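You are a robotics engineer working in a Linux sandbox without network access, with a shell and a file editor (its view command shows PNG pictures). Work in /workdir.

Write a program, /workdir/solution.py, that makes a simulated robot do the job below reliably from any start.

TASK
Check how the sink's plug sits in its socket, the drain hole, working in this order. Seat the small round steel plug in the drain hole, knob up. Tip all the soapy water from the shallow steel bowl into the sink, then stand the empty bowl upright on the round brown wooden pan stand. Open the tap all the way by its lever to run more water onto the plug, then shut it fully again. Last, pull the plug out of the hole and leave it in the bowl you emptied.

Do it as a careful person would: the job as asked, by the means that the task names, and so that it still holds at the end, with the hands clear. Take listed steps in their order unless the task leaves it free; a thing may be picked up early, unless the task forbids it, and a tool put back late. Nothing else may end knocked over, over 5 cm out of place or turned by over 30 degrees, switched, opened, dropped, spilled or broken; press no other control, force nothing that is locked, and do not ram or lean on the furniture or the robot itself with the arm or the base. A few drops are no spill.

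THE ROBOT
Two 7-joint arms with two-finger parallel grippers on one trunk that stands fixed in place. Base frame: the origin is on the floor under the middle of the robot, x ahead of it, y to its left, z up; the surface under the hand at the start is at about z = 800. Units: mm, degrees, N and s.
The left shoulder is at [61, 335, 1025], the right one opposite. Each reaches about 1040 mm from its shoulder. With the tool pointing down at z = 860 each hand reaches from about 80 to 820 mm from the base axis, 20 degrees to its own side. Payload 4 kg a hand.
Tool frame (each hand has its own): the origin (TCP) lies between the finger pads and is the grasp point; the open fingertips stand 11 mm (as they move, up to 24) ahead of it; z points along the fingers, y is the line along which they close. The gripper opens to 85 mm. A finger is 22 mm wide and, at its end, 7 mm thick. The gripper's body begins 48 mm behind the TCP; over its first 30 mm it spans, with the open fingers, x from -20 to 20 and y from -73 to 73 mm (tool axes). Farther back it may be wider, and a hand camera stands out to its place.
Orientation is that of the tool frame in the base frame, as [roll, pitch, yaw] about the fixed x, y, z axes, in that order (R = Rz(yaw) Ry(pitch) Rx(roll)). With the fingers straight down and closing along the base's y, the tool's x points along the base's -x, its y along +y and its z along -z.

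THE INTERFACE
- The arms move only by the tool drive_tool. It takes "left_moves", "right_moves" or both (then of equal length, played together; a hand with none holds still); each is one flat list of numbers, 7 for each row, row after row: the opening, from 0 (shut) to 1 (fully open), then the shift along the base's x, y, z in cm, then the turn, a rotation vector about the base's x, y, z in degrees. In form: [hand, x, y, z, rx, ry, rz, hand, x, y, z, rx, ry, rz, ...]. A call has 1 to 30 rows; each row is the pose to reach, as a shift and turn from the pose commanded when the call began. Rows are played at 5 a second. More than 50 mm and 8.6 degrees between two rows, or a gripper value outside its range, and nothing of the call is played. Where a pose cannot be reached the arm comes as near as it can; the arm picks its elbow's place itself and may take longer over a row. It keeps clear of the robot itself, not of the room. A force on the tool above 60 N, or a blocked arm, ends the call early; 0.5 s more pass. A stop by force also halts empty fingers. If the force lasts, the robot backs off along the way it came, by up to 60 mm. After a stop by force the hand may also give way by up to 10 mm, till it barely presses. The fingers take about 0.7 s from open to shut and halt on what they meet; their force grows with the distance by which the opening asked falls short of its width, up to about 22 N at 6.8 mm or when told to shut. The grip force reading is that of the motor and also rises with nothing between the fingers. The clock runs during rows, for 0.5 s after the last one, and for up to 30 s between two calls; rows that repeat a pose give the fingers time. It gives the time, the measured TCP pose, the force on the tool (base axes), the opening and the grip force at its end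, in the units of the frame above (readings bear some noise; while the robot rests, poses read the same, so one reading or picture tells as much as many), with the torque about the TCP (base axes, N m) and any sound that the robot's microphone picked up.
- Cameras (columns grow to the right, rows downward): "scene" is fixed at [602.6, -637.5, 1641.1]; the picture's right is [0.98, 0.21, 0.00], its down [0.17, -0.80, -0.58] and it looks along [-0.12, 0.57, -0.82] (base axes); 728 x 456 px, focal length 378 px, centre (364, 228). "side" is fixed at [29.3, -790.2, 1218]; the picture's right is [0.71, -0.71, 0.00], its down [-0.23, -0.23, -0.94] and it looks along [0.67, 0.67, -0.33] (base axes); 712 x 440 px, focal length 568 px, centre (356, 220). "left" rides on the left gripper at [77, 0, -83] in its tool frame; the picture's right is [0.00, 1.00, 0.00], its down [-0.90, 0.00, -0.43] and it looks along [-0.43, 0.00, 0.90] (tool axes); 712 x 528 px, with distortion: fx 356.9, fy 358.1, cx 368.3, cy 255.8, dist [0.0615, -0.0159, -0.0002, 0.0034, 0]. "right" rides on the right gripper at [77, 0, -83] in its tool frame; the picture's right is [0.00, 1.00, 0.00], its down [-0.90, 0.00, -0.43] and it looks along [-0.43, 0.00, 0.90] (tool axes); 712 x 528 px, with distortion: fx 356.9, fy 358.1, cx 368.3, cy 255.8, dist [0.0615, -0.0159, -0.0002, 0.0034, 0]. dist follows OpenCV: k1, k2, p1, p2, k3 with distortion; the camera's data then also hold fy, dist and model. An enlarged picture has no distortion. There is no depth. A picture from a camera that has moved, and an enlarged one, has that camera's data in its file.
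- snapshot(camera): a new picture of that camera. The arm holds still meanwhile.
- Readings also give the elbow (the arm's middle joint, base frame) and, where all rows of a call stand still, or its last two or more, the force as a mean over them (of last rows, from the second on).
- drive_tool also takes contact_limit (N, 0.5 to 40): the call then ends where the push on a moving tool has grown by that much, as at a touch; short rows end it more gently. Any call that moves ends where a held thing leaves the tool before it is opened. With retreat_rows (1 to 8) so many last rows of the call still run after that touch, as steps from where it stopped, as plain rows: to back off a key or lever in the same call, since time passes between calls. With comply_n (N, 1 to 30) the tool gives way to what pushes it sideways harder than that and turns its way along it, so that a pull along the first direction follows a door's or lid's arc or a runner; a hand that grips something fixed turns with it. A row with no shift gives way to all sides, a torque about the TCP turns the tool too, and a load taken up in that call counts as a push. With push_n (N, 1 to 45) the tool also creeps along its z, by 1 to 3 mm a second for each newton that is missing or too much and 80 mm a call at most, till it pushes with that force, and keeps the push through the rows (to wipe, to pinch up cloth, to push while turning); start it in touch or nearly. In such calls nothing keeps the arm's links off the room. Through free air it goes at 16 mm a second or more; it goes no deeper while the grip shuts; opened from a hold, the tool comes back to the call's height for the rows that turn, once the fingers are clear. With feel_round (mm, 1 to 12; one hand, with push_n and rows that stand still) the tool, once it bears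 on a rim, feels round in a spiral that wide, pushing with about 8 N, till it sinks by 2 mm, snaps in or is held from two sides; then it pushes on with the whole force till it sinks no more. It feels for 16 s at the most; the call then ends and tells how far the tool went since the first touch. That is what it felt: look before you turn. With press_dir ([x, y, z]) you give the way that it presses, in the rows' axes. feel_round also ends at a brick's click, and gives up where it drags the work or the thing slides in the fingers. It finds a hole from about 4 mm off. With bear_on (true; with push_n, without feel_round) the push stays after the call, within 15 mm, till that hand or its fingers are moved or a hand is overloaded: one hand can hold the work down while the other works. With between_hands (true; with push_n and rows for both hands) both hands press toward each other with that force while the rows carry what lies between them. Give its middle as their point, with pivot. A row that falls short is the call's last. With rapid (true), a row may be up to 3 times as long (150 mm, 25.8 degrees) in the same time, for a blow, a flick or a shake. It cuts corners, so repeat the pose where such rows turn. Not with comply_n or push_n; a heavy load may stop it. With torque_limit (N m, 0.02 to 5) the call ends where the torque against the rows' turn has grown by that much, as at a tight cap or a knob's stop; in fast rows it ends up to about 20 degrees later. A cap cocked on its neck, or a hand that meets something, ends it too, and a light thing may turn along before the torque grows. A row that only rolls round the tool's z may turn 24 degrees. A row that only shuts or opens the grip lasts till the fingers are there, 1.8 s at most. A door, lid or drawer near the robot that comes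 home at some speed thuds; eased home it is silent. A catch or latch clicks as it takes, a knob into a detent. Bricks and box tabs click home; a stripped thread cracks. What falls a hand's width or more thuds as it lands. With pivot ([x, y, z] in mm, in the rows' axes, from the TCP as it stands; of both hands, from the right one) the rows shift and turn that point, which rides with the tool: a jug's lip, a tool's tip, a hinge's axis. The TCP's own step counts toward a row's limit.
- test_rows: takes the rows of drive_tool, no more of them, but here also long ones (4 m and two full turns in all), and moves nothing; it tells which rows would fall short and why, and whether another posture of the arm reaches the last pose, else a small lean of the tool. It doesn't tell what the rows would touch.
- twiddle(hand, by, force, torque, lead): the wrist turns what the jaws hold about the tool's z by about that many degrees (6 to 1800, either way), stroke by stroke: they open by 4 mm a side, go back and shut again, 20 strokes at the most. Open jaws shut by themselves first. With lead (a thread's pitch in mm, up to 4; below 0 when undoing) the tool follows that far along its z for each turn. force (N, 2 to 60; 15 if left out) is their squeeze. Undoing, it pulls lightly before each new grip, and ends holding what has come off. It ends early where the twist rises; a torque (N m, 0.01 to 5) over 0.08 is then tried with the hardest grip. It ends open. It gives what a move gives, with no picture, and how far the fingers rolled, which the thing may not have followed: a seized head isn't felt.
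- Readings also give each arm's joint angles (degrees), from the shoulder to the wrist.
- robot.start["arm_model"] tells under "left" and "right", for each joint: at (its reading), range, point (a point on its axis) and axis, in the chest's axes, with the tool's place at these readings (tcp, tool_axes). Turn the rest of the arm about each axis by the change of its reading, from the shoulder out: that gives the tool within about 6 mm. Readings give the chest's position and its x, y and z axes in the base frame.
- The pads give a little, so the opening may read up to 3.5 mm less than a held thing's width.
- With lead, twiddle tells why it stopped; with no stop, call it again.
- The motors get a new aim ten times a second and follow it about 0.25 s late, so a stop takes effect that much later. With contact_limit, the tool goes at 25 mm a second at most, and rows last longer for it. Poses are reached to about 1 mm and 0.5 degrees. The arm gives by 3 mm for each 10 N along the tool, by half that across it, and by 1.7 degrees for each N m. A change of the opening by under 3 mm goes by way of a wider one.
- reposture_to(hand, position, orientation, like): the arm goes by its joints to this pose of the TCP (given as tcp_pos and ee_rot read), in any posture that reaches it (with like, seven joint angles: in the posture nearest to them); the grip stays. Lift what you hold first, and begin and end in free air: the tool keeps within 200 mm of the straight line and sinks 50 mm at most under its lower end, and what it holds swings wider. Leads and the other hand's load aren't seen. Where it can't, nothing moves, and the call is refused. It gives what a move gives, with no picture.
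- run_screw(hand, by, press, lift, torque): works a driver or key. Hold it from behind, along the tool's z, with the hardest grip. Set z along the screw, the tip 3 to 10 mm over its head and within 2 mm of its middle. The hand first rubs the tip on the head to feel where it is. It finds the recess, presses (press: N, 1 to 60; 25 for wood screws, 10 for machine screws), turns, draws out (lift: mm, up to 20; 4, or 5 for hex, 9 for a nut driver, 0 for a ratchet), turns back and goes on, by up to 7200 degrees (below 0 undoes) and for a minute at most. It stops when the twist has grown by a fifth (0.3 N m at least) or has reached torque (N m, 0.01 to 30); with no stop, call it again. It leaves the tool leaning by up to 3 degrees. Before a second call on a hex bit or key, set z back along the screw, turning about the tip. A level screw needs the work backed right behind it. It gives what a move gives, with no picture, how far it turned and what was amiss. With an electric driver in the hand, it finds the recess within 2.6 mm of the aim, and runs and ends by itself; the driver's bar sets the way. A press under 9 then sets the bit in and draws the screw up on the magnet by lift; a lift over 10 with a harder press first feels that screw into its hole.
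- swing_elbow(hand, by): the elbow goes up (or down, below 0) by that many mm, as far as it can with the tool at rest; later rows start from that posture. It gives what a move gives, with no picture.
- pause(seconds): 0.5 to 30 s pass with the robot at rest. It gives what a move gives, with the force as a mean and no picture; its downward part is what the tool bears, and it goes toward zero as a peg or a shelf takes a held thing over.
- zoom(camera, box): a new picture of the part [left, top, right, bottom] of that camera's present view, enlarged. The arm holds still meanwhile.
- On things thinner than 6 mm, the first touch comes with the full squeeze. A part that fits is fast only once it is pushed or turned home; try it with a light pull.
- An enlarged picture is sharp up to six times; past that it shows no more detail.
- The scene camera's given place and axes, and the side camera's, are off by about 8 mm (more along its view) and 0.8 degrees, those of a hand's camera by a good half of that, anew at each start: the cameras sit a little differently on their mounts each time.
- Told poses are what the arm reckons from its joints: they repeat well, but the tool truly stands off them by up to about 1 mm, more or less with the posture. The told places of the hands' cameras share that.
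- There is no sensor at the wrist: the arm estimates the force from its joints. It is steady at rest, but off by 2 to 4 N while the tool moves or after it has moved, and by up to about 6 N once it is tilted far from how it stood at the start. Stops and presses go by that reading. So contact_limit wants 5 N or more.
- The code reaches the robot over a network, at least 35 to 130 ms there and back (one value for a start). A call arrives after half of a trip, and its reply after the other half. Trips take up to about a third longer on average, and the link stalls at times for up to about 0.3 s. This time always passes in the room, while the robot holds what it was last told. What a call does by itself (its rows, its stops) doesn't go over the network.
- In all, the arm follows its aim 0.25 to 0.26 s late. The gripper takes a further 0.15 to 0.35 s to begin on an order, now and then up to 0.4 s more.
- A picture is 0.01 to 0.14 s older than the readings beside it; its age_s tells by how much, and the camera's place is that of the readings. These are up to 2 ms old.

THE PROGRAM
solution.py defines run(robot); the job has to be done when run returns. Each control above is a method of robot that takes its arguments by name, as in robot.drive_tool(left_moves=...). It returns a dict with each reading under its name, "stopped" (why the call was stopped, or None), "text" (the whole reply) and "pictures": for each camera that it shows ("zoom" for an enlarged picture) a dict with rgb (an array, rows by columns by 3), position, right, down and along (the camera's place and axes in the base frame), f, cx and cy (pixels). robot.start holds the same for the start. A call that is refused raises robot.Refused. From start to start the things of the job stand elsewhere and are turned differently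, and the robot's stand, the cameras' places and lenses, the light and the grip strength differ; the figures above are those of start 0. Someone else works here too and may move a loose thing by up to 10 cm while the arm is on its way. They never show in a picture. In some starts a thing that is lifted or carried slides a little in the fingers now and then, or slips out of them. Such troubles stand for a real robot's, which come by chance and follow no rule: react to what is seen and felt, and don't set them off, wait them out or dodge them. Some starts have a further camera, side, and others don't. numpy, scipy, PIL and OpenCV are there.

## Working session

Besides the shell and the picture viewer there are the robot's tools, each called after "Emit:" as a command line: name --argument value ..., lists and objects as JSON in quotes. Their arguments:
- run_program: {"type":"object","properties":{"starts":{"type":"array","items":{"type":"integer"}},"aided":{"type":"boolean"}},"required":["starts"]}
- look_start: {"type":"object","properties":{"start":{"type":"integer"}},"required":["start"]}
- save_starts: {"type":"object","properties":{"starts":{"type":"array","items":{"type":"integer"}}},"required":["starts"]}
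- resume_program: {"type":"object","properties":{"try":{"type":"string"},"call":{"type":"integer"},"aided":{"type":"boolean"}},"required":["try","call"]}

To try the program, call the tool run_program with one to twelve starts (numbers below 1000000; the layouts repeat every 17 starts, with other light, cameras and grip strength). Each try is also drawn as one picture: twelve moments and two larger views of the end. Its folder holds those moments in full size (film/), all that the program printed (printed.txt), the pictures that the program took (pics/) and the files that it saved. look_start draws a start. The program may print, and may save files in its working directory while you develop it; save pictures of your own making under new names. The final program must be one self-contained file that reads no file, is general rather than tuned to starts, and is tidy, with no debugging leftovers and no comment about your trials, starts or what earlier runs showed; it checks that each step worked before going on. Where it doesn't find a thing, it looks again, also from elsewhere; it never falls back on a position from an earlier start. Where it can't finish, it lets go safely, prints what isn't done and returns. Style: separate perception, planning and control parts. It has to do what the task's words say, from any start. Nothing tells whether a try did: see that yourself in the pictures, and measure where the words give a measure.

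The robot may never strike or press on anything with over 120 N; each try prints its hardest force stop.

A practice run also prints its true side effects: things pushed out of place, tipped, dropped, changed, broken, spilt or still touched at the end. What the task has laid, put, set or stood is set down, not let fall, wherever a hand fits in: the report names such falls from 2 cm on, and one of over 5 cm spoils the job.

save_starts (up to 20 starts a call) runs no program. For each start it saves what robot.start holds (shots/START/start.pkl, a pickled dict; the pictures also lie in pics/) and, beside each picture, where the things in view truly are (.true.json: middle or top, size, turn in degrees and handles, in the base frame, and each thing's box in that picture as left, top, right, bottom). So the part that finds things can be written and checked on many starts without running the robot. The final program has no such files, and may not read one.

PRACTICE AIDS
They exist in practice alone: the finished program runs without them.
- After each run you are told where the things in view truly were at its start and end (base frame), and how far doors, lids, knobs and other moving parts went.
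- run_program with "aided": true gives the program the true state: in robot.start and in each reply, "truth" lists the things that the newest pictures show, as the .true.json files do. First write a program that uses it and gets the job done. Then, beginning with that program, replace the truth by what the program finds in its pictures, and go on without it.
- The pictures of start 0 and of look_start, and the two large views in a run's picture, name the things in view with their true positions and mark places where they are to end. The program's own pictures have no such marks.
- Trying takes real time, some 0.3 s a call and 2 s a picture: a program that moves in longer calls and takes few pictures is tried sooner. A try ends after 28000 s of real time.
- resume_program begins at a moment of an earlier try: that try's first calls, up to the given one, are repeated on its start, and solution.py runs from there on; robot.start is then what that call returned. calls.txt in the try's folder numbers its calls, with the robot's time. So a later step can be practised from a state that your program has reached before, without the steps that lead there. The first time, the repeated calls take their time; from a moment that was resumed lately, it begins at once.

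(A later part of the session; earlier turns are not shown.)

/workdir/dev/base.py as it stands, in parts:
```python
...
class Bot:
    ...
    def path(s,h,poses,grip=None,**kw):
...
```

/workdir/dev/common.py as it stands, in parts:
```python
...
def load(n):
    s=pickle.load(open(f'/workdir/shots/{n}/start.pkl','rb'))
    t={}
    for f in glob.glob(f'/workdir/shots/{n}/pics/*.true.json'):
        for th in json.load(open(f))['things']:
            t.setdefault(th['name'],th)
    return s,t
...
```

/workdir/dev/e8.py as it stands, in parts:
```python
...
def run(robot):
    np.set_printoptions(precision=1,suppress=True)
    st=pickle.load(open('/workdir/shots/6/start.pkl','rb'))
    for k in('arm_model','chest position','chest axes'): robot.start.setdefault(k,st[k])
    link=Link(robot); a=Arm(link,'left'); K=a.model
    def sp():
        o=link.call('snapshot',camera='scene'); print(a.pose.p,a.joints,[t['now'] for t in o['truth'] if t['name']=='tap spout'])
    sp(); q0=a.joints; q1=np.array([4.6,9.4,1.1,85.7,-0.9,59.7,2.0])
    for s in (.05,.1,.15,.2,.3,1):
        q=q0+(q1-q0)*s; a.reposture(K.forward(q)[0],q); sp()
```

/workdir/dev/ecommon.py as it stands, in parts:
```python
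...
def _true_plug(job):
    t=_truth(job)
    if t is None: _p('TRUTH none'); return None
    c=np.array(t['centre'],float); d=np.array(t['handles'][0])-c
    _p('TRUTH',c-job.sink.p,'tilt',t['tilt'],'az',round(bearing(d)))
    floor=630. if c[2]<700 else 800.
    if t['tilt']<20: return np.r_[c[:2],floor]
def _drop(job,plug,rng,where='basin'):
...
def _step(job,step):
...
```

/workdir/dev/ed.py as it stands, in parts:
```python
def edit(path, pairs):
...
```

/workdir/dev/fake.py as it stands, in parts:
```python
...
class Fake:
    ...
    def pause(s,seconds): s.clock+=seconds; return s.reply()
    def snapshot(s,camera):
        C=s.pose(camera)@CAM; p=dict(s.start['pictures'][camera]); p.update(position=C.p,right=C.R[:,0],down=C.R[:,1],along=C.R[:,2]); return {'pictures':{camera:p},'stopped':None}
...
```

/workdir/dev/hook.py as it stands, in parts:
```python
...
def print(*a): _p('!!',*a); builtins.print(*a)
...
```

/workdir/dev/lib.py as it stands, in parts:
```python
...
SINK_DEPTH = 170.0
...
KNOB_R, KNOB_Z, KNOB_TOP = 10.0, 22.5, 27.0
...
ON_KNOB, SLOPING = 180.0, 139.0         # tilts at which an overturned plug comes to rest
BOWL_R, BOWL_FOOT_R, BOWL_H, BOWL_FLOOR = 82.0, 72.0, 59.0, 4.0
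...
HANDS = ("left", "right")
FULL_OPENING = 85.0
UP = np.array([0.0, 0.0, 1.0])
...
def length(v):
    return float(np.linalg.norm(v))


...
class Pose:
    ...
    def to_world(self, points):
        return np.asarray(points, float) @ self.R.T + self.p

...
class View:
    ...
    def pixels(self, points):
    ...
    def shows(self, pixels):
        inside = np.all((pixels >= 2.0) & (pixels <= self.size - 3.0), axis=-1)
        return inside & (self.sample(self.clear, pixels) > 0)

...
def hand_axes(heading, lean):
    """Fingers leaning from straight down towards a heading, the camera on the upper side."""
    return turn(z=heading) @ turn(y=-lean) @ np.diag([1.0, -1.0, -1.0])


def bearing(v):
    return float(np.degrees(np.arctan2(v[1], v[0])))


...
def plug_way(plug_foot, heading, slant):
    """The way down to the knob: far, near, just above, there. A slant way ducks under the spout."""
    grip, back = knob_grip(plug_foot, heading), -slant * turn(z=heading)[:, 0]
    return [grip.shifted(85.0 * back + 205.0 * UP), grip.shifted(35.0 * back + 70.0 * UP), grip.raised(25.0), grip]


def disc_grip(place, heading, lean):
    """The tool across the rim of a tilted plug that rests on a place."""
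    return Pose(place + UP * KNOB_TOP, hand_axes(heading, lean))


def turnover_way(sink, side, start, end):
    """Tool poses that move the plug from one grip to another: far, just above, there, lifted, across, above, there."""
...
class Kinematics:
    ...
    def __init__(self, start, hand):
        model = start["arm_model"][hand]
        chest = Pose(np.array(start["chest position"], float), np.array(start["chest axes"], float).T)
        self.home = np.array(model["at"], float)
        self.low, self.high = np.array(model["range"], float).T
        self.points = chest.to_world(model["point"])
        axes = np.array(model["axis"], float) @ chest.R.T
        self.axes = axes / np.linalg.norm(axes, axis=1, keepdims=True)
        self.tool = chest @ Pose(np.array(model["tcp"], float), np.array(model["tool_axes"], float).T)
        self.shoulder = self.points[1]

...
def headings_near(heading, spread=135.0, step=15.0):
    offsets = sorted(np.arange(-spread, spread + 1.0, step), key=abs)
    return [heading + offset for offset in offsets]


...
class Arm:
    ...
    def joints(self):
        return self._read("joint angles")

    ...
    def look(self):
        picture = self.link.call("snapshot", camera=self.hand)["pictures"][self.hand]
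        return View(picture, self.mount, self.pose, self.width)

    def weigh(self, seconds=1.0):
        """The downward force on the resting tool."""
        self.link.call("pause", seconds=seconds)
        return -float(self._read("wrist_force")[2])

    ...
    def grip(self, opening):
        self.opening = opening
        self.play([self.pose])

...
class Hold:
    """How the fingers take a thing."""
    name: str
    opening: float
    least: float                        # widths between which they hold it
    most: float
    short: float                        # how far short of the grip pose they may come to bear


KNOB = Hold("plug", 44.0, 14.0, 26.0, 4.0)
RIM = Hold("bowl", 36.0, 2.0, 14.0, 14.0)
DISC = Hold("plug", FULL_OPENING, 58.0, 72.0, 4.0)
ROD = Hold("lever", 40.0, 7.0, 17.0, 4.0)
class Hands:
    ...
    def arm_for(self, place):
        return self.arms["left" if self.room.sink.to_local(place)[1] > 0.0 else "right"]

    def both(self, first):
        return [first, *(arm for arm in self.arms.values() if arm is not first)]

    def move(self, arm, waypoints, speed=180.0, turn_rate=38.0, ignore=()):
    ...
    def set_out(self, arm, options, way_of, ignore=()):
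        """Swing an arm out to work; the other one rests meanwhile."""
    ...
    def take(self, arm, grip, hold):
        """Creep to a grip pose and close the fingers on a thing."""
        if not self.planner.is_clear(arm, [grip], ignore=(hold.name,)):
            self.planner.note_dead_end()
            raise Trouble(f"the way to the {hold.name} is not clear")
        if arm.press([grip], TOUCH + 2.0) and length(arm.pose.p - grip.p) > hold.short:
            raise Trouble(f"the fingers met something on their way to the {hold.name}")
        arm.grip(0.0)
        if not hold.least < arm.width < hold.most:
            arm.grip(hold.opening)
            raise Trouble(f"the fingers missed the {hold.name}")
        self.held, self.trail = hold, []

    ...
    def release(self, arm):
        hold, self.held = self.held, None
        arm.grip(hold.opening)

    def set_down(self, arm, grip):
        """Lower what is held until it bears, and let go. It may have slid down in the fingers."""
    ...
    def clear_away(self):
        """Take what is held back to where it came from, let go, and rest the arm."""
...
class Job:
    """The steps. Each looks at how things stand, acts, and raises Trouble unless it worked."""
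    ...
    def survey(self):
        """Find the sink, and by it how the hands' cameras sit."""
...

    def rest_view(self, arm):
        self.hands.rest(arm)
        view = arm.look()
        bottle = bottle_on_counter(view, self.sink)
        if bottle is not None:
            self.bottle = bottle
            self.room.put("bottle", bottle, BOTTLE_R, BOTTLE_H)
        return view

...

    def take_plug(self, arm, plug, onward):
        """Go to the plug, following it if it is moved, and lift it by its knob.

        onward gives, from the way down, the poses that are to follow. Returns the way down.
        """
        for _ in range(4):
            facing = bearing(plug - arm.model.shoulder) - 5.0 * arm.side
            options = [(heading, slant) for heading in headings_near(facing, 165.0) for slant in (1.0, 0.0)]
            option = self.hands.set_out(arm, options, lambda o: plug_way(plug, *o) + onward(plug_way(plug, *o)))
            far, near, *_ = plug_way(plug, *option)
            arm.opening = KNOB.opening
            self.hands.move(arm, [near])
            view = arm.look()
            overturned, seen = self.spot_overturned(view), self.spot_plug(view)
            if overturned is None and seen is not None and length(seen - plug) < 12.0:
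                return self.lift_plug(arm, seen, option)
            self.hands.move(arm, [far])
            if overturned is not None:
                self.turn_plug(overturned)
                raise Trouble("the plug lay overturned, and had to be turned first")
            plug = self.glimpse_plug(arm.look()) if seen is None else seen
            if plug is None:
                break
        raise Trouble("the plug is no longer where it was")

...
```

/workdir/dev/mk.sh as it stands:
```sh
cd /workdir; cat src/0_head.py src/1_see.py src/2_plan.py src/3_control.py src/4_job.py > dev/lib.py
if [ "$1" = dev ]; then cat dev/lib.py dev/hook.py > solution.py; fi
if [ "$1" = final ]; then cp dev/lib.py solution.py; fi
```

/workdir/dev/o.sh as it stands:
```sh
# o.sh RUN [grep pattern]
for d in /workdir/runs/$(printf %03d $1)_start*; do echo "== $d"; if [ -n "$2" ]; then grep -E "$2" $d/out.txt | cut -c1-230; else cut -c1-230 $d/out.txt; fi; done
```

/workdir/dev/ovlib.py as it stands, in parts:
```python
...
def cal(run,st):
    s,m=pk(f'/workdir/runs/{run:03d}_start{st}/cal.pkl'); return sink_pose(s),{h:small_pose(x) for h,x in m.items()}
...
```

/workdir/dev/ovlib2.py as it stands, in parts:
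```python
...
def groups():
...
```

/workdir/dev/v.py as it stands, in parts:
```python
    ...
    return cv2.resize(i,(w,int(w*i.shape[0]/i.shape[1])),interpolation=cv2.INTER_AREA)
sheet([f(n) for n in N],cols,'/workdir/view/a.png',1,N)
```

View /workdir/runs/046_start8/film.png

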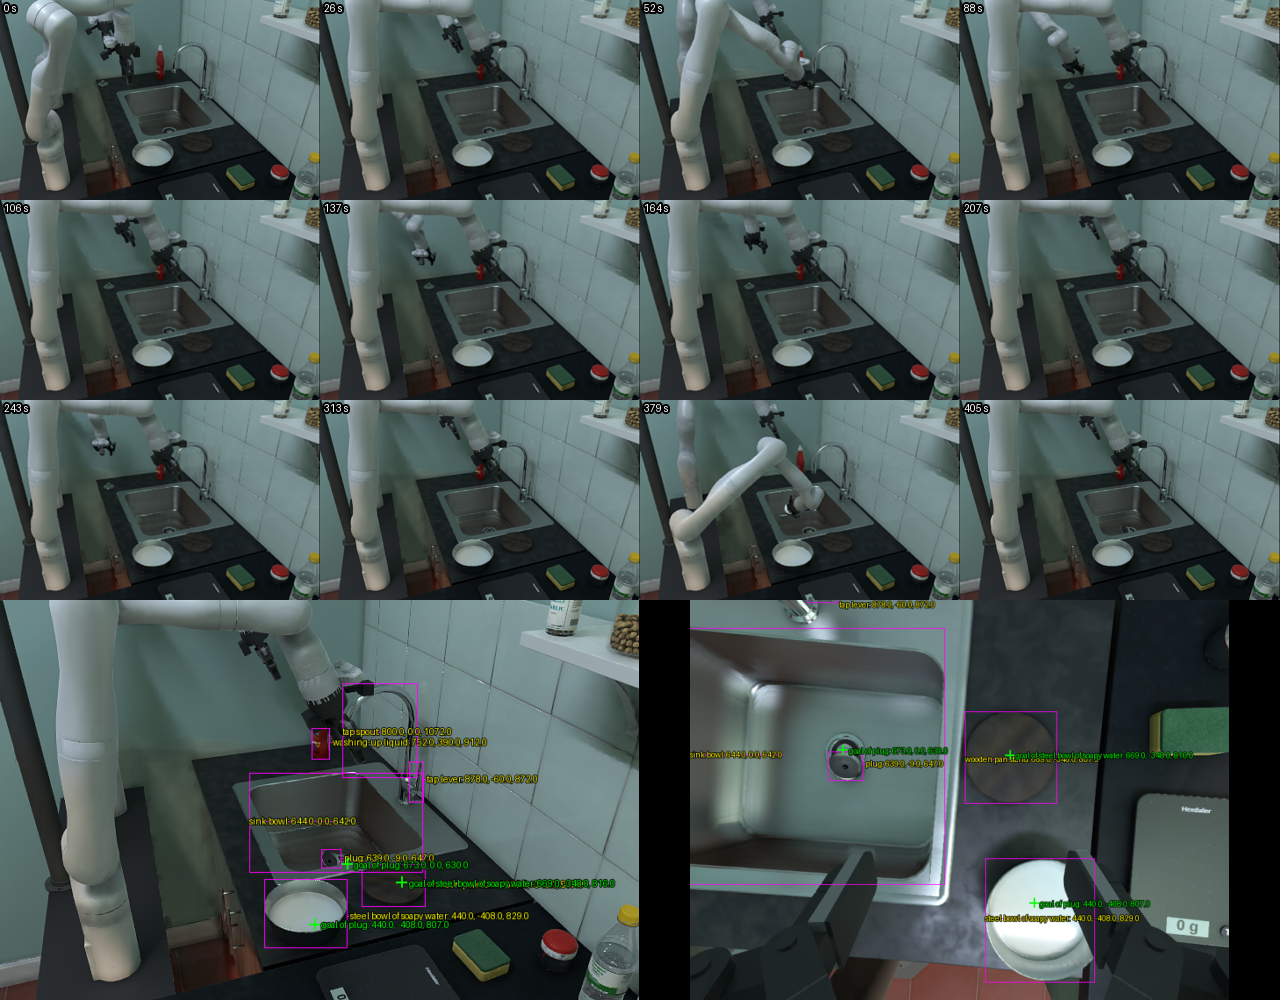

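```bash
cd /workdir; sed -n 1,16p dev/e50.py > /tmp/h.py; sed -n '15,$p' dev/ecommon.py >> /tmp/h.py; cp /tmp/h.py dev/ecommon.py; sed -n 10,20p dev/ecommon.py; cat dev/common.py; cat > dev/t_ov12.py <<'EOF'
from ovlib2 import *
ims=[]
def crop(v,c,txt):
    u=v.pixels(np.array(c,float)); r=int(50*v.focal[0]/length(v.camera.p-c))
    im=cv2.getRectSubPix(v.rgb,(2*r,2*r),(float(u[0]),float(u[1]))); im=cv2.resize(im,(200,200),interpolation=cv2.INTER_CUBIC)
    im=np.clip(im*(150/np.percentile(im,90)),0,255).astype(np.uint8); cv2.putText(im,txt,(2,12),0,.4,(255,255,0),1); return im
for run,st in ((46,8),(46,1),(46,6),(46,4)):
    L=log(run,st); sink,M=cal(run,st); n=0
    for k,e in enumerate(L):
        cam=list(e[1])[0]; t=e[3].get('plug')
        if cam not in HANDS or not t or e[0] not in('take_plug','rest_view'): continue
        v=V(e,cam,M[cam]); c=np.array(t['centre'],float)
        if not v.shows(v.pixels(c[None]))[0] or n>5: continue
        ims.append(crop(v,c,f'{run}/{st}/{k} d{length(v.camera.p-c):.0f} t{t["tilt"]}')); n+=1
for sink,t,vs in groups():
    for v in vs[:2]: ims.append(crop(v,t.place+UP*20,v.name+f' d{length(v.camera.p-t.place):.0f} t{t.tilt:.0f}'))
ims=ims[:42]
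while len(ims)%7: ims.append(np.zeros_like(ims[0]))
cv2.imwrite('/workdir/view/a.png',np.vstack([np.hstack(ims[i:i+7]) for i in range(0,len(ims),7)])[:,:,::-1])
EOF
cd dev; python t_ov12.py
```

```text
    if t is None: _p('TRUTH none'); return None
    c=np.array(t['centre'],float); d=np.array(t['handles'][0])-c
    _p('TRUTH',c-job.sink.p,'tilt',t['tilt'],'az',round(bearing(d)))
    floor=630. if c[2]<700 else 800.
    if t['tilt']<20: return np.r_[c[:2],floor]
    if t['tilt']>170: return OverturnedPlug(np.r_[c[:2],floor],0.,ON_KNOB)
    return OverturnedPlug(np.r_[c[:2]-8.8*d[:2]/length(d[:2]),floor],bearing(d),SLOPING)
def _drop(job,plug,rng,where='basin'):
    H=job.hands; arm=H.arm_for(plug)
    def way(o):
        axes=hand_axes(o[0],o[1]); g=Pose(plug+UP*KNOB_Z-axes@np.array([0,0,14.]),axes); return [g.shifted(100*(UP-axes[:,2])),g.raised(30),g]
import pickle, json, glob, os, numpy as np, cv2
def load(n):
    s=pickle.load(open(f'/workdir/shots/{n}/start.pkl','rb'))
    t={}
    for f in glob.glob(f'/workdir/shots/{n}/pics/*.true.json'):
        for th in json.load(open(f))['things']:
            t.setdefault(th['name'],th)
    return s,t
def sheet(ims,cols,path,scale=1.0,labels=None):
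    ims=[cv2.resize(i,None,fx=scale,fy=scale,interpolation=cv2.INTER_AREA if scale<1 else cv2.INTER_CUBIC) for i in ims]
    h=max(i.shape[0] for i in ims); w=max(i.shape[1] for i in ims)
    rows=(len(ims)+cols-1)//cols
    out=np.zeros((rows*h,cols*w,3),np.uint8)
    for k,i in enumerate(ims):
        if i.ndim==2: i=np.dstack([i]*3)
        i=np.ascontiguousarray(i)
        if labels: cv2.putText(i,str(labels[k]),(4,16),0,0.55,(255,255,0),2)
        out[k//cols*h:k//cols*h+i.shape[0],k%cols*w:k%cols*w+i.shape[1]]=i
    cv2.imwrite(path,out[:,:,::-1])
def pk(path): return pickle.load(open(path,'rb'))
```

View /workdir/view/a.png

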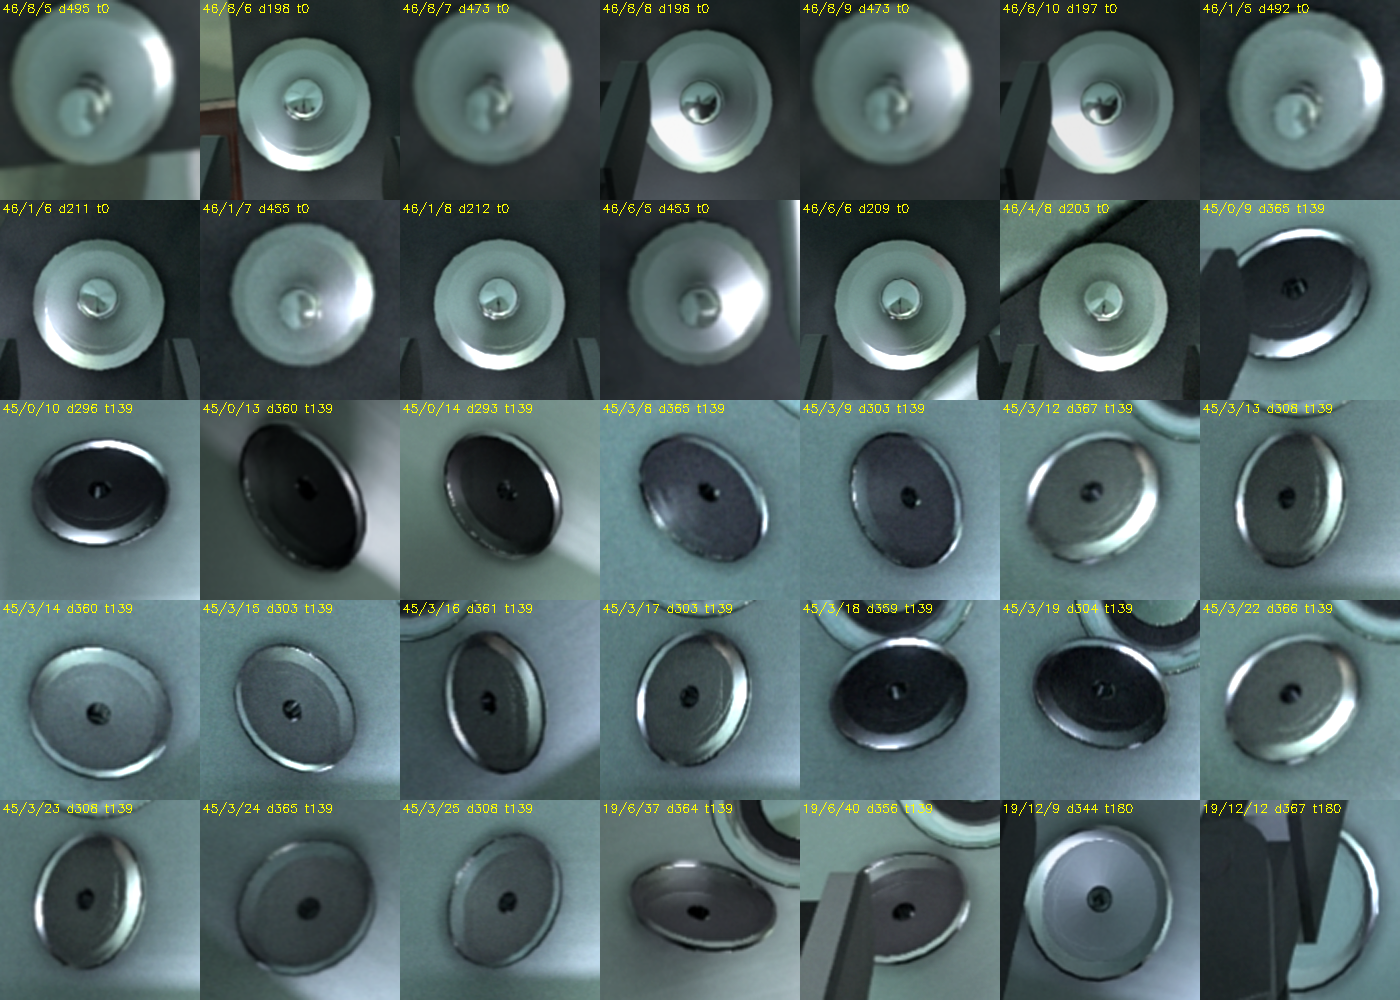

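```bash
cd /workdir; cat dev/ed.py; python - <<'EOF'
import sys; sys.path.insert(0,'dev')
from ed import edit
edit('src/4_job.py',[
("""    short: float                        # how far short of the grip pose they may come to bear
""","""    short: float                        # how far short of the grip pose they may come to bear
    shut: float = 0.0                   # the width they are told to close to; closing, they reach farther ahead
"""),
('DISC = Hold("plug", FULL_OPENING, 58.0, 72.0, 4.0)','DISC = Hold("plug", FULL_OPENING, 58.0, 72.0, 4.0, shut=54.0)'),
("""        arm.grip(0.0)
        if not hold.least""","""        arm.grip(hold.shut)
        if not hold.least"""),
])
EOF
cat >> dev/ecommon.py <<'EOF'
def _overturn(job,plug,rng):
    H=job.hands
    for arm in H.both(H.arm_for(plug)):
        s=arm.side
        def way(o):
            axes=hand_axes(o[0],o[1]); g=Pose(plug+UP*KNOB_Z-axes@np.array([0,0,14.]),axes)
            e=Pose(job.sink.to_world([-50.,-s*o[3],56.]),hand_axes(-s*o[2],63.))
            return turnover_way(job.sink,s,g,e)
        try: o=H.set_out(arm,[(h,l,e,y) for l in (-32,) for h in headings_near(-s*60,180,30) for e in (85,95) for y in (150,)],way); break
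        except Trouble: o=None
    if o is None: return _drop(job,plug,rng)
    _,above,start,lifted,*across,end=way(o)
    arm.opening=KNOB.opening; H.move(arm,[above]); H.take(arm,start,KNOB); H.move(arm,[lifted]+across+[end]); H.release(arm); arm.weigh(1.); H.clear_away(); H.dropped.add('plug')
def _relay(job,plug,rng,place,tilt):
    H=job.hands
    for arm in H.both(H.arm_for(place)):
        opts=[]; h0=rng.uniform(0,360)
        for dh in (0,90,180,270,45,135,225,315):
            for lean,sign in product((0.,20.,-20.,36.),(1.,-1.)):
                facing=90-90*sign; hd=plug.heading+facing if plug.tilt==SLOPING else -arm.side*60.
                el=lean+sign*(plug.tilt-tilt)
                if abs(el)<50: opts.append((disc_grip(plug.place,hd,lean),disc_grip(place,h0+dh,el)))
        def way(p):
            w=turnover_way(job.sink,arm.side,*p)
            if place[2]>700:
                z=place[2]+BOWL_H+70; w=w[:4]+[Pose(w[0].p,w[3].R),Pose(np.r_[w[0].p[:2],z],w[-1].R),Pose(np.r_[place[:2],z],w[-1].R)]+w[5:]
            return w
        try: g=H.set_out(arm,opts,way); break
        except Trouble: g=None
    if g is None: return False
    _,above,start,lifted,*across,end=way(g)
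    arm.opening=DISC.opening; H.move(arm,[above]); H.take(arm,start,DISC); H.move(arm,[lifted]+across); H.set_down(arm,end); H.clear_away(); return True
def _near_views(job,place,ds=(-50,0,50)):
    for arm in job.hands.both(job.hands.arm_for(place))[:1]:
        for d in ds:
            try:
                facing=bearing(place-arm.model.shoulder)+d
                o=job.hands.set_out(arm,[(h,sl) for h in headings_near(facing,30) for sl in (1.,0.)],lambda o:plug_way(place,*o)[:2])
                far,near,*_=plug_way(place,*o); arm.look(); arm.opening=KNOB.opening; job.hands.move(arm,[near]); arm.look(); job.hands.move(arm,[far])
            except Trouble as t: print('view',t)
        job.rest_view(arm)
EOF
cat > dev/e52.py <<'EOF'
def _run(robot):
    job=Job(robot); job.survey(); _step(job,job.seat_plug); rng=np.random.default_rng(int(job.arms['left'].joints[0]*1000)%1000); n=0
    for k in range(12):
        plug=_true_plug(job)
        if plug is None: break
        try:
            if isinstance(plug,OverturnedPlug):
                _near_views(job,plug.place,(-40,30)); n+=1
                if n>6: break
                for _ in range(3):
                    P=job.sink.to_world([rng.uniform(-150,60),rng.uniform(-150,150),0] if n<5 else [rng.uniform(-250,-50),rng.uniform(300,400),SINK_DEPTH])
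                    if _relay(job,plug,rng,P,180. if n in(2,5) else 139.): break
            else: _overturn(job,plug,rng)
        except Trouble as t:
            print(t); job.hands.clear_away()
    _true_plug(job)
overturned_plug=lambda *a:None
EOF
sh dev/mk.sh; cat dev/lib.py dev/hook.py dev/ecommon.py dev/e52.py > solution.py; python -c "import ast;ast.parse(open('solution.py').read())"
```

```text
def edit(path, pairs):
    path='/workdir/src/'+path
    s=open(path).read()
    for a,b in pairs:
        if isinstance(a,tuple):
            i=s.index(a[0]); j=s.index(a[1],i) if a[1] else len(s); s=s[:i]+b+s[j:]
        else:
            assert s.count(a)==1,(path,a,s.count(a)); s=s.replace(a,b)
    open(path,'w').write(s)
Traceback (most recent call last):
  File "<stdin>", line 3, in <module>
  File "/workdir/dev/ed.py", line 3, in edit
    s=open(path).read()
      ~~~~^^^^^^
FileNotFoundError: [Errno 2] No such file or directory: '/workdir/src/src/4_job.py'
```

Emit:
run_program --starts '[2,5,7]' --aided true

```text
start 2: the program ran to its end; ended at 640 s after 253 calls; force stops 0; side effects: sink sink drain1 plug tipped; picture: runs/047_start2/film.png
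truly, at the start (base frame, mm): plug middle [445.0, 420.0, 813.0], turned -86.0 degrees; kitchen sink plug hole top [623.0, 0.0, 630.0], turned -90.0 degrees; steel bowl of soapy water middle [528.0, -359.0, 829.0], turned -102.0 degrees; sink bowl middle [594.0, 0.0, 642.0], turned -90.0 degrees; wooden pan stand middle [825.0, -363.0, 807.0], turned -169.0 degrees; tap lever middle [828.0, -60.0, 872.0], turned to 0.0 degrees (shut 0.0, open 40.0); tap spout middle [750.0, 0.0, 1072.0], turned to 0.0 degrees (shut 0.0, open 60.0)
truly, at the end (base frame, mm): plug middle [572.0, -187.0, 662.0], turned -30.0 degrees; kitchen sink plug hole top [623.0, 0.0, 630.0], turned -90.0 degrees; steel bowl of soapy water middle [528.0, -359.0, 829.0], turned -102.0 degrees; sink bowl middle [594.0, 0.0, 642.0], turned -90.0 degrees; wooden pan stand middle [825.0, -363.0, 807.0], turned -169.0 degrees; tap lever middle [828.0, -60.0, 872.0], turned to 0.0 degrees (shut 0.0, open 40.0); tap spout middle [750.0, 0.0, 1072.0], turned to 0.0 degrees (shut 0.0, open 60.0); washing-up liquid middle [780.0, 435.0, 912.0], turned -90.0 degrees
truly, parts that move: tap lever turns from 0 (shut) to 40 (open) degrees: 0 at the start, 0 to 0 on the way, 0 at the end; tap spout turns from 0 (shut) to 60 (open) degrees: 0 at the start, 0 to 0 on the way, 0 at the end; left sink cupboard door turns from 0 (shut) to 94 (open) degrees: 0 at the start, 0 to 0 on the way, 0 at the end; right sink cupboard door turns from 0 (shut) to 94 (open) degrees: 0 at the start, 0 to 0 on the way, 0 at the end
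view the arm has no safe way there
view the arm has no safe way there
view the arm has no safe way there
view the arm has no safe way there
view the arm has no safe way there
view the arm has no safe way there
view the arm has no safe way there

start 5: the program ran to its end; ended at 584 s after 218 calls; force stops 0; side effects: sink sink drain1 plug tipped; picture: runs/047_start5/film.png
truly, at the start (base frame, mm): plug middle [610.0, 327.0, 813.0], turned 8.0 degrees; kitchen sink plug hole top [573.0, 0.0, 630.0], turned -90.0 degrees; steel bowl of soapy water middle [352.0, -386.0, 829.0], turned -168.0 degrees; sink bowl middle [544.0, 0.0, 642.0], turned -90.0 degrees; wooden pan stand middle [742.0, -361.0, 807.0], turned -115.0 degrees; tap lever middle [778.0, -60.0, 872.0], turned to 0.0 degrees (shut 0.0, open 40.0); tap spout middle [700.0, 0.0, 1072.0], turned to 0.0 degrees (shut 0.0, open 60.0)
truly, at the end (base frame, mm): plug middle [524.0, -189.0, 664.0], turned 158.0 degrees; kitchen sink plug hole top [573.0, 0.0, 630.0], turned -90.0 degrees; steel bowl of soapy water middle [352.0, -386.0, 829.0], turned -168.0 degrees; sink bowl middle [544.0, 0.0, 642.0], turned -90.0 degrees; wooden pan stand middle [742.0, -361.0, 807.0], turned -115.0 degrees; tap lever middle [778.0, -60.0, 872.0], turned to 0.0 degrees (shut 0.0, open 40.0); tap spout middle [700.0, 0.0, 1072.0], turned to 0.0 degrees (shut 0.0, open 60.0); washing-up liquid middle [770.0, 390.0, 912.0], turned -90.0 degrees
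truly, parts that move: tap lever turns from 0 (shut) to 40 (open) degrees: 0 at the start, 0 to 0 on the way, 0 at the end; tap spout turns from 0 (shut) to 60 (open) degrees: 0 at the start, 0 to 0 on the way, 0 at the end; left sink cupboard door turns from 0 (shut) to 94 (open) degrees: 0 at the start, 0 to 0 on the way, 0 at the end; right sink cupboard door turns from 0 (shut) to 94 (open) degrees: 0 at the start, 0 to 0 on the way, 0 at the end
view the arm has no safe way there
view the arm has no safe way there
view the arm has no safe way there
view the arm has no safe way there
view the arm has no safe way there
view the arm has no safe way there
view the arm has no safe way there

start 7: the program ran to its end; ended at 674 s after 262 calls; force stops 0; side effects: sink sink drain1 plug tipped; picture: runs/047_start7/film.png
truly, at the start (base frame, mm): plug middle [533.0, 316.0, 813.0], turned 88.0 degrees; kitchen sink plug hole top [623.0, 0.0, 630.0], turned -90.0 degrees; steel bowl of soapy water middle [480.0, -354.0, 829.0], turned -91.0 degrees; sink bowl middle [594.0, 0.0, 642.0], turned -90.0 degrees; wooden pan stand middle [809.0, -424.0, 807.0], turned -69.0 degrees; tap lever middle [828.0, -60.0, 872.0], turned to 0.0 degrees (shut 0.0, open 40.0); tap spout middle [750.0, 0.0, 1072.0], turned to 0.0 degrees (shut 0.0, open 60.0)
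truly, at the end (base frame, mm): plug middle [564.0, -189.0, 663.0], turned -147.0 degrees; kitchen sink plug hole top [623.0, 0.0, 630.0], turned -90.0 degrees; steel bowl of soapy water middle [480.0, -354.0, 829.0], turned -91.0 degrees; sink bowl middle [594.0, 0.0, 642.0], turned -90.0 degrees; wooden pan stand middle [809.0, -424.0, 807.0], turned -69.0 degrees; tap lever middle [828.0, -60.0, 872.0], turned to 0.0 degrees (shut 0.0, open 40.0); washing-up liquid middle [748.0, 390.0, 912.0], turned -90.0 degrees; tap spout middle [750.0, 0.0, 1072.0], turned to 0.0 degrees (shut 0.0, open 60.0)
truly, parts that move: tap lever turns from 0 (shut) to 40 (open) degrees: 0 at the start, 0 to 0 on the way, 0 at the end; tap spout turns from 0 (shut) to 60 (open) degrees: 0 at the start, 0 to 0 on the way, 0 at the end; left sink cupboard door turns from 0 (shut) to 94 (open) degrees: 0 at the start, 0 to 0 on the way, 0 at the end
the fingers missed the plug
the plug slipped out of the fingers
the plug slipped out of the fingers
view the arm has no safe way there
view the arm has no safe way there
view the arm has no safe way there
view the arm has no safe way there
view the arm has no safe way there
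view the arm has no safe way there
view the arm has no safe way there
```

```bash
cd /workdir; python - <<'EOF'
import sys; sys.path.insert(0,'dev')
from ed import edit
edit('4_job.py',[
("""    short: float                        # how far short of the grip pose they may come to bear
""","""    short: float                        # how far short of the grip pose they may come to bear
    shut: float = 0.0                   # the width they are told to close to; closing, they reach farther ahead
"""),
('DISC = Hold("plug", FULL_OPENING, 58.0, 72.0, 4.0)','DISC = Hold("plug", FULL_OPENING, 58.0, 72.0, 4.0, shut=54.0)'),
("""        arm.grip(0.0)
        if not hold.least""","""        arm.grip(hold.shut)
        if not hold.least"""),
])
EOF
sh dev/o.sh 47 'TRUTH|!!|TAKE|OV|REAL|FAILED' | cut -c1-160 | head -60
```

```text
== /workdir/runs/047_start2
[85] TAKE plug 26.0 left 20.7 [-0.   0.3  0.7]
[114] TRUTH [ 0.6 -0.7 12.7] tilt 0 az 0
[128] TAKE plug 26.0 right 20.5 [0.7 0.5 0.1]
[156] TRUTH [-28.4 181.3  12.7] tilt 0 az 0
[173] TAKE plug 26.0 left 20.7 [0.  0.4 0.4]
[197] TRUTH [ -53.4 -181.7   12.7] tilt 0 az 0
[213] TAKE plug 26.0 right 20.7 [ 0.2 -0.  -0.3]
[237] TRUTH [-51.4 179.3  12.7] tilt 0 az 0
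[252] TAKE plug 26.0 left 20.7 [ 0.   0.2 -0.3]
[278] TRUTH [ -52.4 -187.7   31.7] tilt 41 az 90
[305] !! view the arm has no safe way there
[305] TRUTH [ -52.4 -187.7   31.7] tilt 41 az 90
[362] !! view the arm has no safe way there
[362] TRUTH [ -52.4 -187.7   31.7] tilt 41 az 90
[414] !! view the arm has no safe way there
[414] TRUTH [ -52.4 -187.7   31.7] tilt 41 az 90
[471] !! view the arm has no safe way there
[471] TRUTH [ -52.4 -187.7   31.7] tilt 41 az 90
[529] !! view the arm has no safe way there
[529] TRUTH [ -52.4 -187.7   31.7] tilt 41 az 90
[582] !! view the arm has no safe way there
[582] TRUTH [ -52.4 -187.7   31.7] tilt 41 az 90
[639] !! view the arm has no safe way there
[639] TRUTH [ -52.4 -187.7   31.7] tilt 41 az 90
== /workdir/runs/047_start5
[84] TAKE plug 26.0 left 20.8 [ 0.3 -0.2  0.4]
[113] TRUTH [ 1.3 -0.6 11.7] tilt 0 az 0
[128] TAKE plug 26.0 right 20.8 [-0.2  0.1  0.3]
[158] TRUTH [-43.7 184.4  11.7] tilt 0 az 0
[177] TAKE plug 26.0 left 20.4 [ 0.  -0.3  0.3]
[205] TRUTH [ -48.7 -188.6   32.7] tilt 50 az 99
[233] !! view the arm has no safe way there
[233] TRUTH [ -48.7 -188.6   32.7] tilt 50 az 99
[292] !! view the arm has no safe way there
[292] TRUTH [ -48.7 -188.6   32.7] tilt 50 az 99
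[349] !! view the arm has no safe way there
[349] TRUTH [ -48.7 -188.6   32.7] tilt 50 az 99
[407] !! view the arm has no safe way there
[407] TRUTH [ -48.7 -188.6   32.7] tilt 50 az 99
[466] !! view the arm has no safe way there
[466] TRUTH [ -48.7 -188.6   32.7] tilt 50 az 99
[525] !! view the arm has no safe way there
[525] TRUTH [ -48.7 -188.6   32.7] tilt 50 az 99
[583] !! view the arm has no safe way there
[583] TRUTH [ -48.7 -188.6   32.7] tilt 50 az 99
== /workdir/runs/047_start7
[87] TAKE plug 26.0 left 43.9 [ 0.5 -0.7  0.4]
[87] !! the fingers missed the plug
[100] TRUTH [-96.8 374.6 181.7] tilt 0 az 0
[118] TAKE plug 26.0 left 20.8 [ 0.5  0.6 -0.1]
[147] TRUTH [ 2.2 -0.4 11.7] tilt 0 az 0
[161] TAKE plug 26.0 right 20.5 [0.4 0.3 0.2]
[190] TRUTH [-45.8 181.6  11.7] tilt 0 az 0
[206] TAKE plug 26.0 left 20.5 [ 0.5 -0.5  0.9]
[208] !! STOP  stopped in row 8 (left hand): the held thing left the tool; the commanded pose is now the measured one [573.6, 132.3, 689.4] [-0.6, 1.7, 2.1] 0.0
[209] !! the plug slipped out of the fingers
[220] TRUTH [-45.8 181.6  11.7] tilt 0 az 0
[236] TAKE plug 26.0 left 20.1 [ 1.   0.  -0.4]
[239] !! STOP  stopped in row 12 (left hand): the held thing left the tool; the commanded pose is now the measured one [572.6, 46.2, 690.6] [-1.2, -0.3, 0.2] 0.
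```

View /workdir/runs/047_start2/film.png

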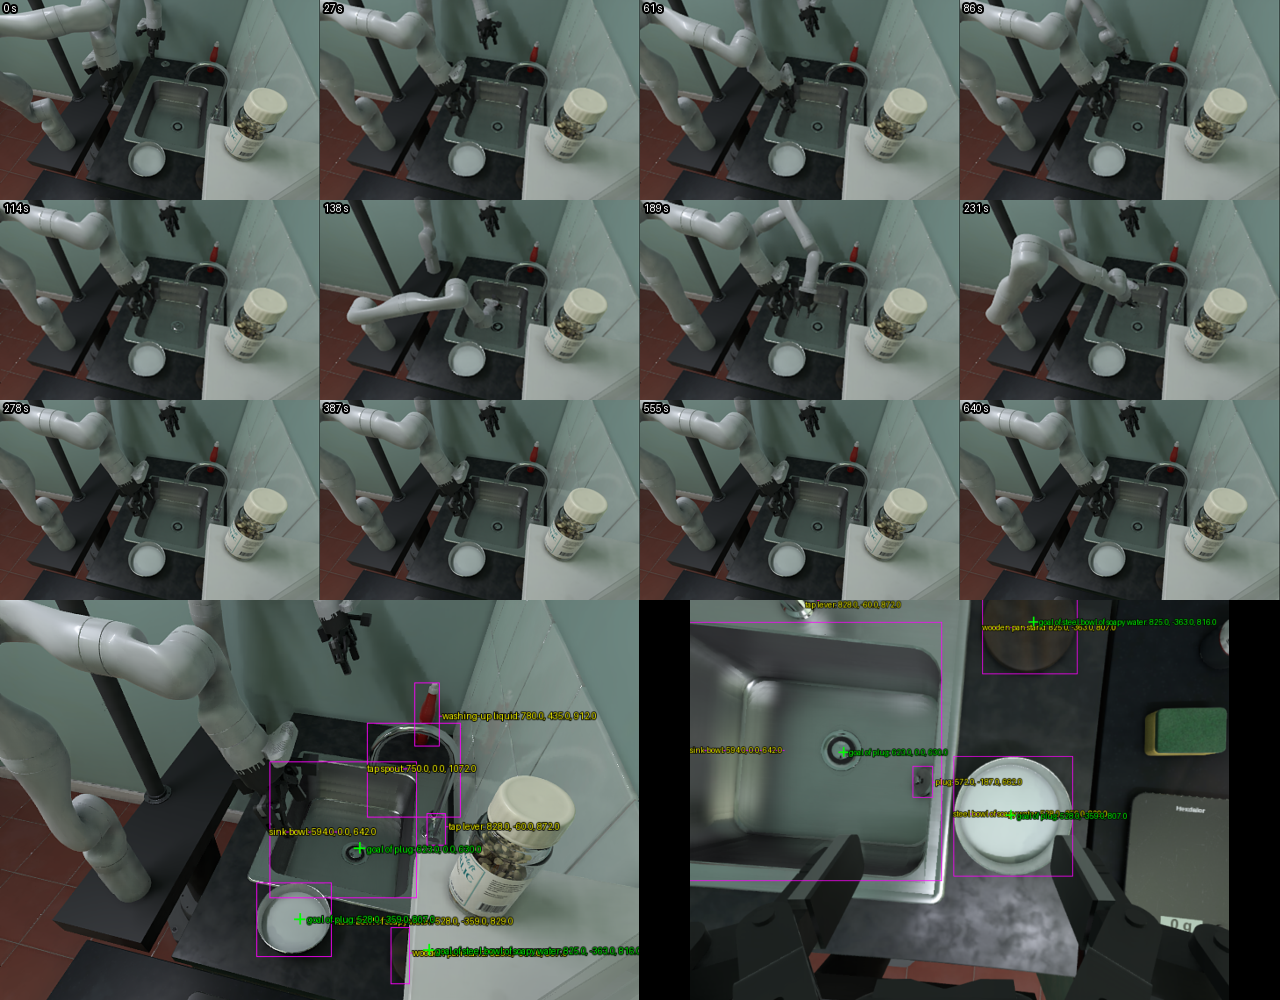

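```bash
cd /workdir; cat dev/e31.py | head -30; tail -4 runs/046_start6/calls.txt; tail -3 runs/046_start8/calls.txt; awk '$2>165 && $2<175' runs/045_start3/calls.txt; grep -n "" runs/044_start149/printed.txt | head -5; sed -n 160,172p runs/044_start149/calls.txt
```

```text
def _run(robot):
    robot.start.update({k:v for k,v in MODEL.items() if k not in robot.start})
    link=Link(robot); arm=Arm(link,'right'); arm.opening=0.0
    def rep(tag):
        link.call('snapshot',camera='scene'); t=_T['steel bowl of soapy water']; builtins.print(tag,link.readings['clock'],t['centre'],t['tilt'],t['foot_top_z'],'tcp',arm.pose.p,arm.width,arm._read('wrist_force'),arm._read('moment'))
    sink=sink_pose([623,0,630,0]); goal=pour_way(sink,-1,-20,5.0)[0].raised(DZ)
    for k in range(3):
        r=arm.play(subdivide(arm.pose,[goal],5.0,1.5),contact_limit=5.0); builtins.print(r,arm._read('wrist_force')); w=arm.weigh(.6); rep('stop')
        if not r or w<2: break
    arm.weigh(2.); rep('end')
124 237.9 s reposture_to
125 239.3 s drive_tool
126 239.3 s snapshot
127 239.4 s snapshot
198 404.7 s drive_tool
199 404.8 s snapshot
200 404.9 s snapshot
81 166.8 s reposture_to
82 168.9 s reposture_to
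83 170.8 s drive_tool
84 170.9 s snapshot
85 173.0 s reposture_to
1:Trouble in the step 'pull the plug and leave it in the bowl': the plug slipped out of the fingers
2:Trouble in the step 'pull the plug and leave it in the bowl': the plug is no longer where it was
3:Trouble in the step 'pull the plug and leave it in the bowl': the plug is no longer where it was
4:Trouble in the step 'pull the plug and leave it in the bowl': the plug is no longer where it was
5:Trouble in the step 'pull the plug and leave it in the bowl': the plug is no longer where it was
160 316.4 s snapshot
161 319.4 s reposture_to
162 321.8 s reposture_to
163 321.8 s snapshot
164 325.7 s reposture_to
165 325.7 s snapshot
166 329.1 s reposture_to
167 331.9 s reposture_to
168 333.9 s reposture_to
169 335.9 s reposture_to
170 337.9 s reposture_to
171 338.0 s snapshot
172 341.5 s reposture_to
```

```bash
cd /workdir; python - <<'EOF'
import pickle,numpy as np
s=pickle.load(open('shots/6/start.pkl','rb'))
open('dev/emodel.py','w').write('_MODEL='+repr(s['arm_model'])+'''
def _resume(robot):
    robot.start.setdefault('arm_model',_MODEL); P={}
    for h in HANDS:
        o=robot.snapshot(camera=h); P|=o['pictures']; robot.start.update({k:v for k,v in o.items() if k not in('pictures',)})
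    o=robot.pause(seconds=.5); robot.start.update(o); robot.start['pictures']=P
    builtins.print(sorted(robot.start))
    job=Job(robot); job.survey(); job.hands.dropped.add('plug'); return job
''')
EOF
grep -c array dev/emodel.py
cat > dev/e53.py <<'EOF'
def _run(robot):
    job=_resume(robot); rng=np.random.default_rng(int(job.arms['left'].joints[0]*1000)%1000); n=0
    for k in range(9):
        plug=_true_plug(job)
        if not isinstance(plug,OverturnedPlug): break
        try:
            _near_views(job,plug.place,(-40,30)); n+=1
            if n>6: break
            for _ in range(2):
                P=job.sink.to_world([rng.uniform(-130,20),rng.uniform(-120,120),0] if n<5 else [rng.uniform(-250,-50),rng.uniform(300,400),SINK_DEPTH])
                if _relay(job,plug,rng,P,180. if n in(2,5) else 139.): break
            else: break
        except Trouble as t:
            print(t); job.hands.clear_away()
    _true_plug(job)
overturned_plug=lambda *a:None
EOF
sh dev/mk.sh; cat dev/lib.py dev/hook.py dev/ecommon.py dev/emodel.py dev/e53.py > solution.py; python -c "import ast;ast.parse(open('solution.py').read())"
```

```text
0
```

Emit:
resume_program --try "046_start6" --call 126 --aided true

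```text
start 6: the program ran to its end; ended at 719 s after 249 calls; force stops 0; side effects: sink sink drain1 plug tipped; picture: runs/048_start6/film.png
truly, at the start (base frame, mm): plug middle [458.0, 310.0, 813.0], turned -171.0 degrees; kitchen sink plug hole top [673.0, 0.0, 630.0], turned -90.0 degrees; steel bowl of soapy water middle [450.0, -392.0, 829.0], turned 113.0 degrees; sink bowl middle [644.0, 0.0, 642.0], turned -90.0 degrees; wooden pan stand middle [808.0, -373.0, 807.0], turned -71.0 degrees; tap lever middle [878.0, -60.0, 872.0], turned to 0.0 degrees (shut 0.0, open 40.0); tap spout middle [800.0, 0.0, 1072.0], turned to 0.0 degrees (shut 0.0, open 60.0)
truly, at the end (base frame, mm): plug middle [535.0, 410.0, 817.0], turned 44.0 degrees; kitchen sink plug hole top [673.0, 0.0, 630.0], turned -90.0 degrees; steel bowl of soapy water middle [450.0, -392.0, 829.0], turned 113.0 degrees; sink bowl middle [644.0, 0.0, 642.0], turned -90.0 degrees; wooden pan stand middle [808.0, -373.0, 807.0], turned -71.0 degrees; tap lever middle [878.0, -60.0, 872.0], turned to 0.0 degrees (shut 0.0, open 40.0); washing-up liquid middle [758.0, 390.0, 912.0], turned -90.0 degrees; tap spout middle [800.0, 0.0, 1072.0], turned to 0.0 degrees (shut 0.0, open 60.0)
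truly, parts that move: tap lever turns from 0 (shut) to 40 (open) degrees: 0 at the start, 0 to 0 on the way, 0 at the end; tap spout turns from 0 (shut) to 60 (open) degrees: 0 at the start, 0 to 0 on the way, 0 at the end; right sink cupboard door turns from 0 (shut) to 94 (open) degrees: 0 at the start, 0 to 0 on the way, 0 at the end; left sink cupboard door turns from 0 (shut) to 94 (open) degrees: 0 at the start, 0 to 0 on the way, 0 at the end
['arm_model', 'chest axes', 'chest position', 'clock', 'left_ee_rot', 'left_elbow', 'left_finger_force', 'left_grip_width', 'left_joint angles', 'left_mean force', 'left_moment', 'left_tcp_pos', 'left_wrist_force', 'pictures', 'right_ee_rot', 'right_elbow', 'right_finger_force', 'right_grip_width', 'right_joint angles', 'right_mean force', 'right_moment', 'right_tcp_pos', 'right_wrist_force', 'stopped', 'taken', 'text', 'truth']
view the arm has no safe way there
view the arm has no safe way there
view the arm has no safe way there
view the arm has no safe way there
```

```bash
cd /workdir; sh dev/o.sh 48 'TRUTH|!!|TAKE|OV|REAL|FAILED' | cut -c1-160 | head -60
```

```text
== /workdir/runs/048_start6
[279] TRUTH [-46.4  73.   11.1] tilt 180 az 0
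[337] TAKE plug 72.0 left 66.4 [-0.2 -0.4 -0.2]
[358] TRUTH [-0.4 14.  15.1] tilt 140 az -79
[419] TAKE plug 72.0 left 67.2 [ 0.4 -0.6  0.4]
[432] TRUTH [-124.4  116.    11.1] tilt 180 az 0
[432] !! view the arm has no safe way there
[432] !! view the arm has no safe way there
[450] TAKE plug 72.0 left 67.6 [-0.1  0.2  0.9]
[471] TRUTH [ -6.4 107.   15.1] tilt 140 az 68
[535] TAKE plug 72.0 left 67.6 [-0.5  0.2  0.4]
[556] TRUTH [-103.4  125.    15.1] tilt 140 az 112
[556] !! view the arm has no safe way there
[604] TAKE plug 72.0 left 66.8 [0.  0.6 0.3]
[628] TRUTH [-122.4  361.   181.1] tilt 180 az 0
[682] TAKE plug 72.0 left 67.6 [ 0.9 -0.2  0.9]
[697] TRUTH [-138.4  410.   185.1] tilt 140 az 108
[697] !! view the arm has no safe way there
[719] TRUTH [-138.4  410.   185.1] tilt 140 az 108
```

Emit:
resume_program --try "046_start8" --call 199 --aided true

```text
start 8: the program ran to its end; ended at 918 s after 273 calls; force stops 1, the hardest at 60 N; side effects: sink sink drain1 plug tipped; picture: runs/049_start8/film.png
truly, at the start (base frame, mm): plug middle [364.0, 405.0, 813.0], turned 159.0 degrees; kitchen sink plug hole top [673.0, 0.0, 630.0], turned -90.0 degrees; steel bowl of soapy water middle [440.0, -408.0, 829.0], turned -113.0 degrees; sink bowl middle [644.0, 0.0, 642.0], turned -90.0 degrees; wooden pan stand middle [669.0, -348.0, 807.0], turned -41.0 degrees; tap lever middle [878.0, -60.0, 872.0], turned to 0.0 degrees (shut 0.0, open 40.0); tap spout middle [800.0, 0.0, 1072.0], turned to 0.0 degrees (shut 0.0, open 60.0)
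truly, at the end (base frame, mm): plug middle [592.0, 335.0, 817.0], turned -164.0 degrees; kitchen sink plug hole top [673.0, 0.0, 630.0], turned -90.0 degrees; steel bowl of soapy water middle [440.0, -408.0, 829.0], turned -113.0 degrees; sink bowl middle [644.0, 0.0, 642.0], turned -90.0 degrees; wooden pan stand middle [669.0, -348.0, 807.0], turned -41.0 degrees; tap lever middle [878.0, -60.0, 872.0], turned to 0.0 degrees (shut 0.0, open 40.0); washing-up liquid middle [752.0, 390.0, 912.0], turned -90.0 degrees; tap spout middle [800.0, 0.0, 1072.0], turned to 0.0 degrees (shut 0.0, open 60.0)
truly, parts that move: tap lever turns from 0 (shut) to 40 (open) degrees: 0 at the start, 0 to 0 on the way, 0 at the end; tap spout turns from 0 (shut) to 60 (open) degrees: 0 at the start, 0 to 0 on the way, 0 at the end; right sink cupboard door turns from 0 (shut) to 94 (open) degrees: 0 at the start, 0 to 0 on the way, 0 at the end; left sink cupboard door turns from 0 (shut) to 94 (open) degrees: 0 at the start, 0 to 0 on the way, 0 at the end
['arm_model', 'chest axes', 'chest position', 'clock', 'left_ee_rot', 'left_elbow', 'left_finger_force', 'left_grip_width', 'left_joint angles', 'left_mean force', 'left_moment', 'left_tcp_pos', 'left_wrist_force', 'pictures', 'right_ee_rot', 'right_elbow', 'right_finger_force', 'right_grip_width', 'right_joint angles', 'right_mean force', 'right_moment', 'right_tcp_pos', 'right_wrist_force', 'stopped', 'stops so far', 'taken', 'text', 'truth']
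the plug slipped out of the fingers
```

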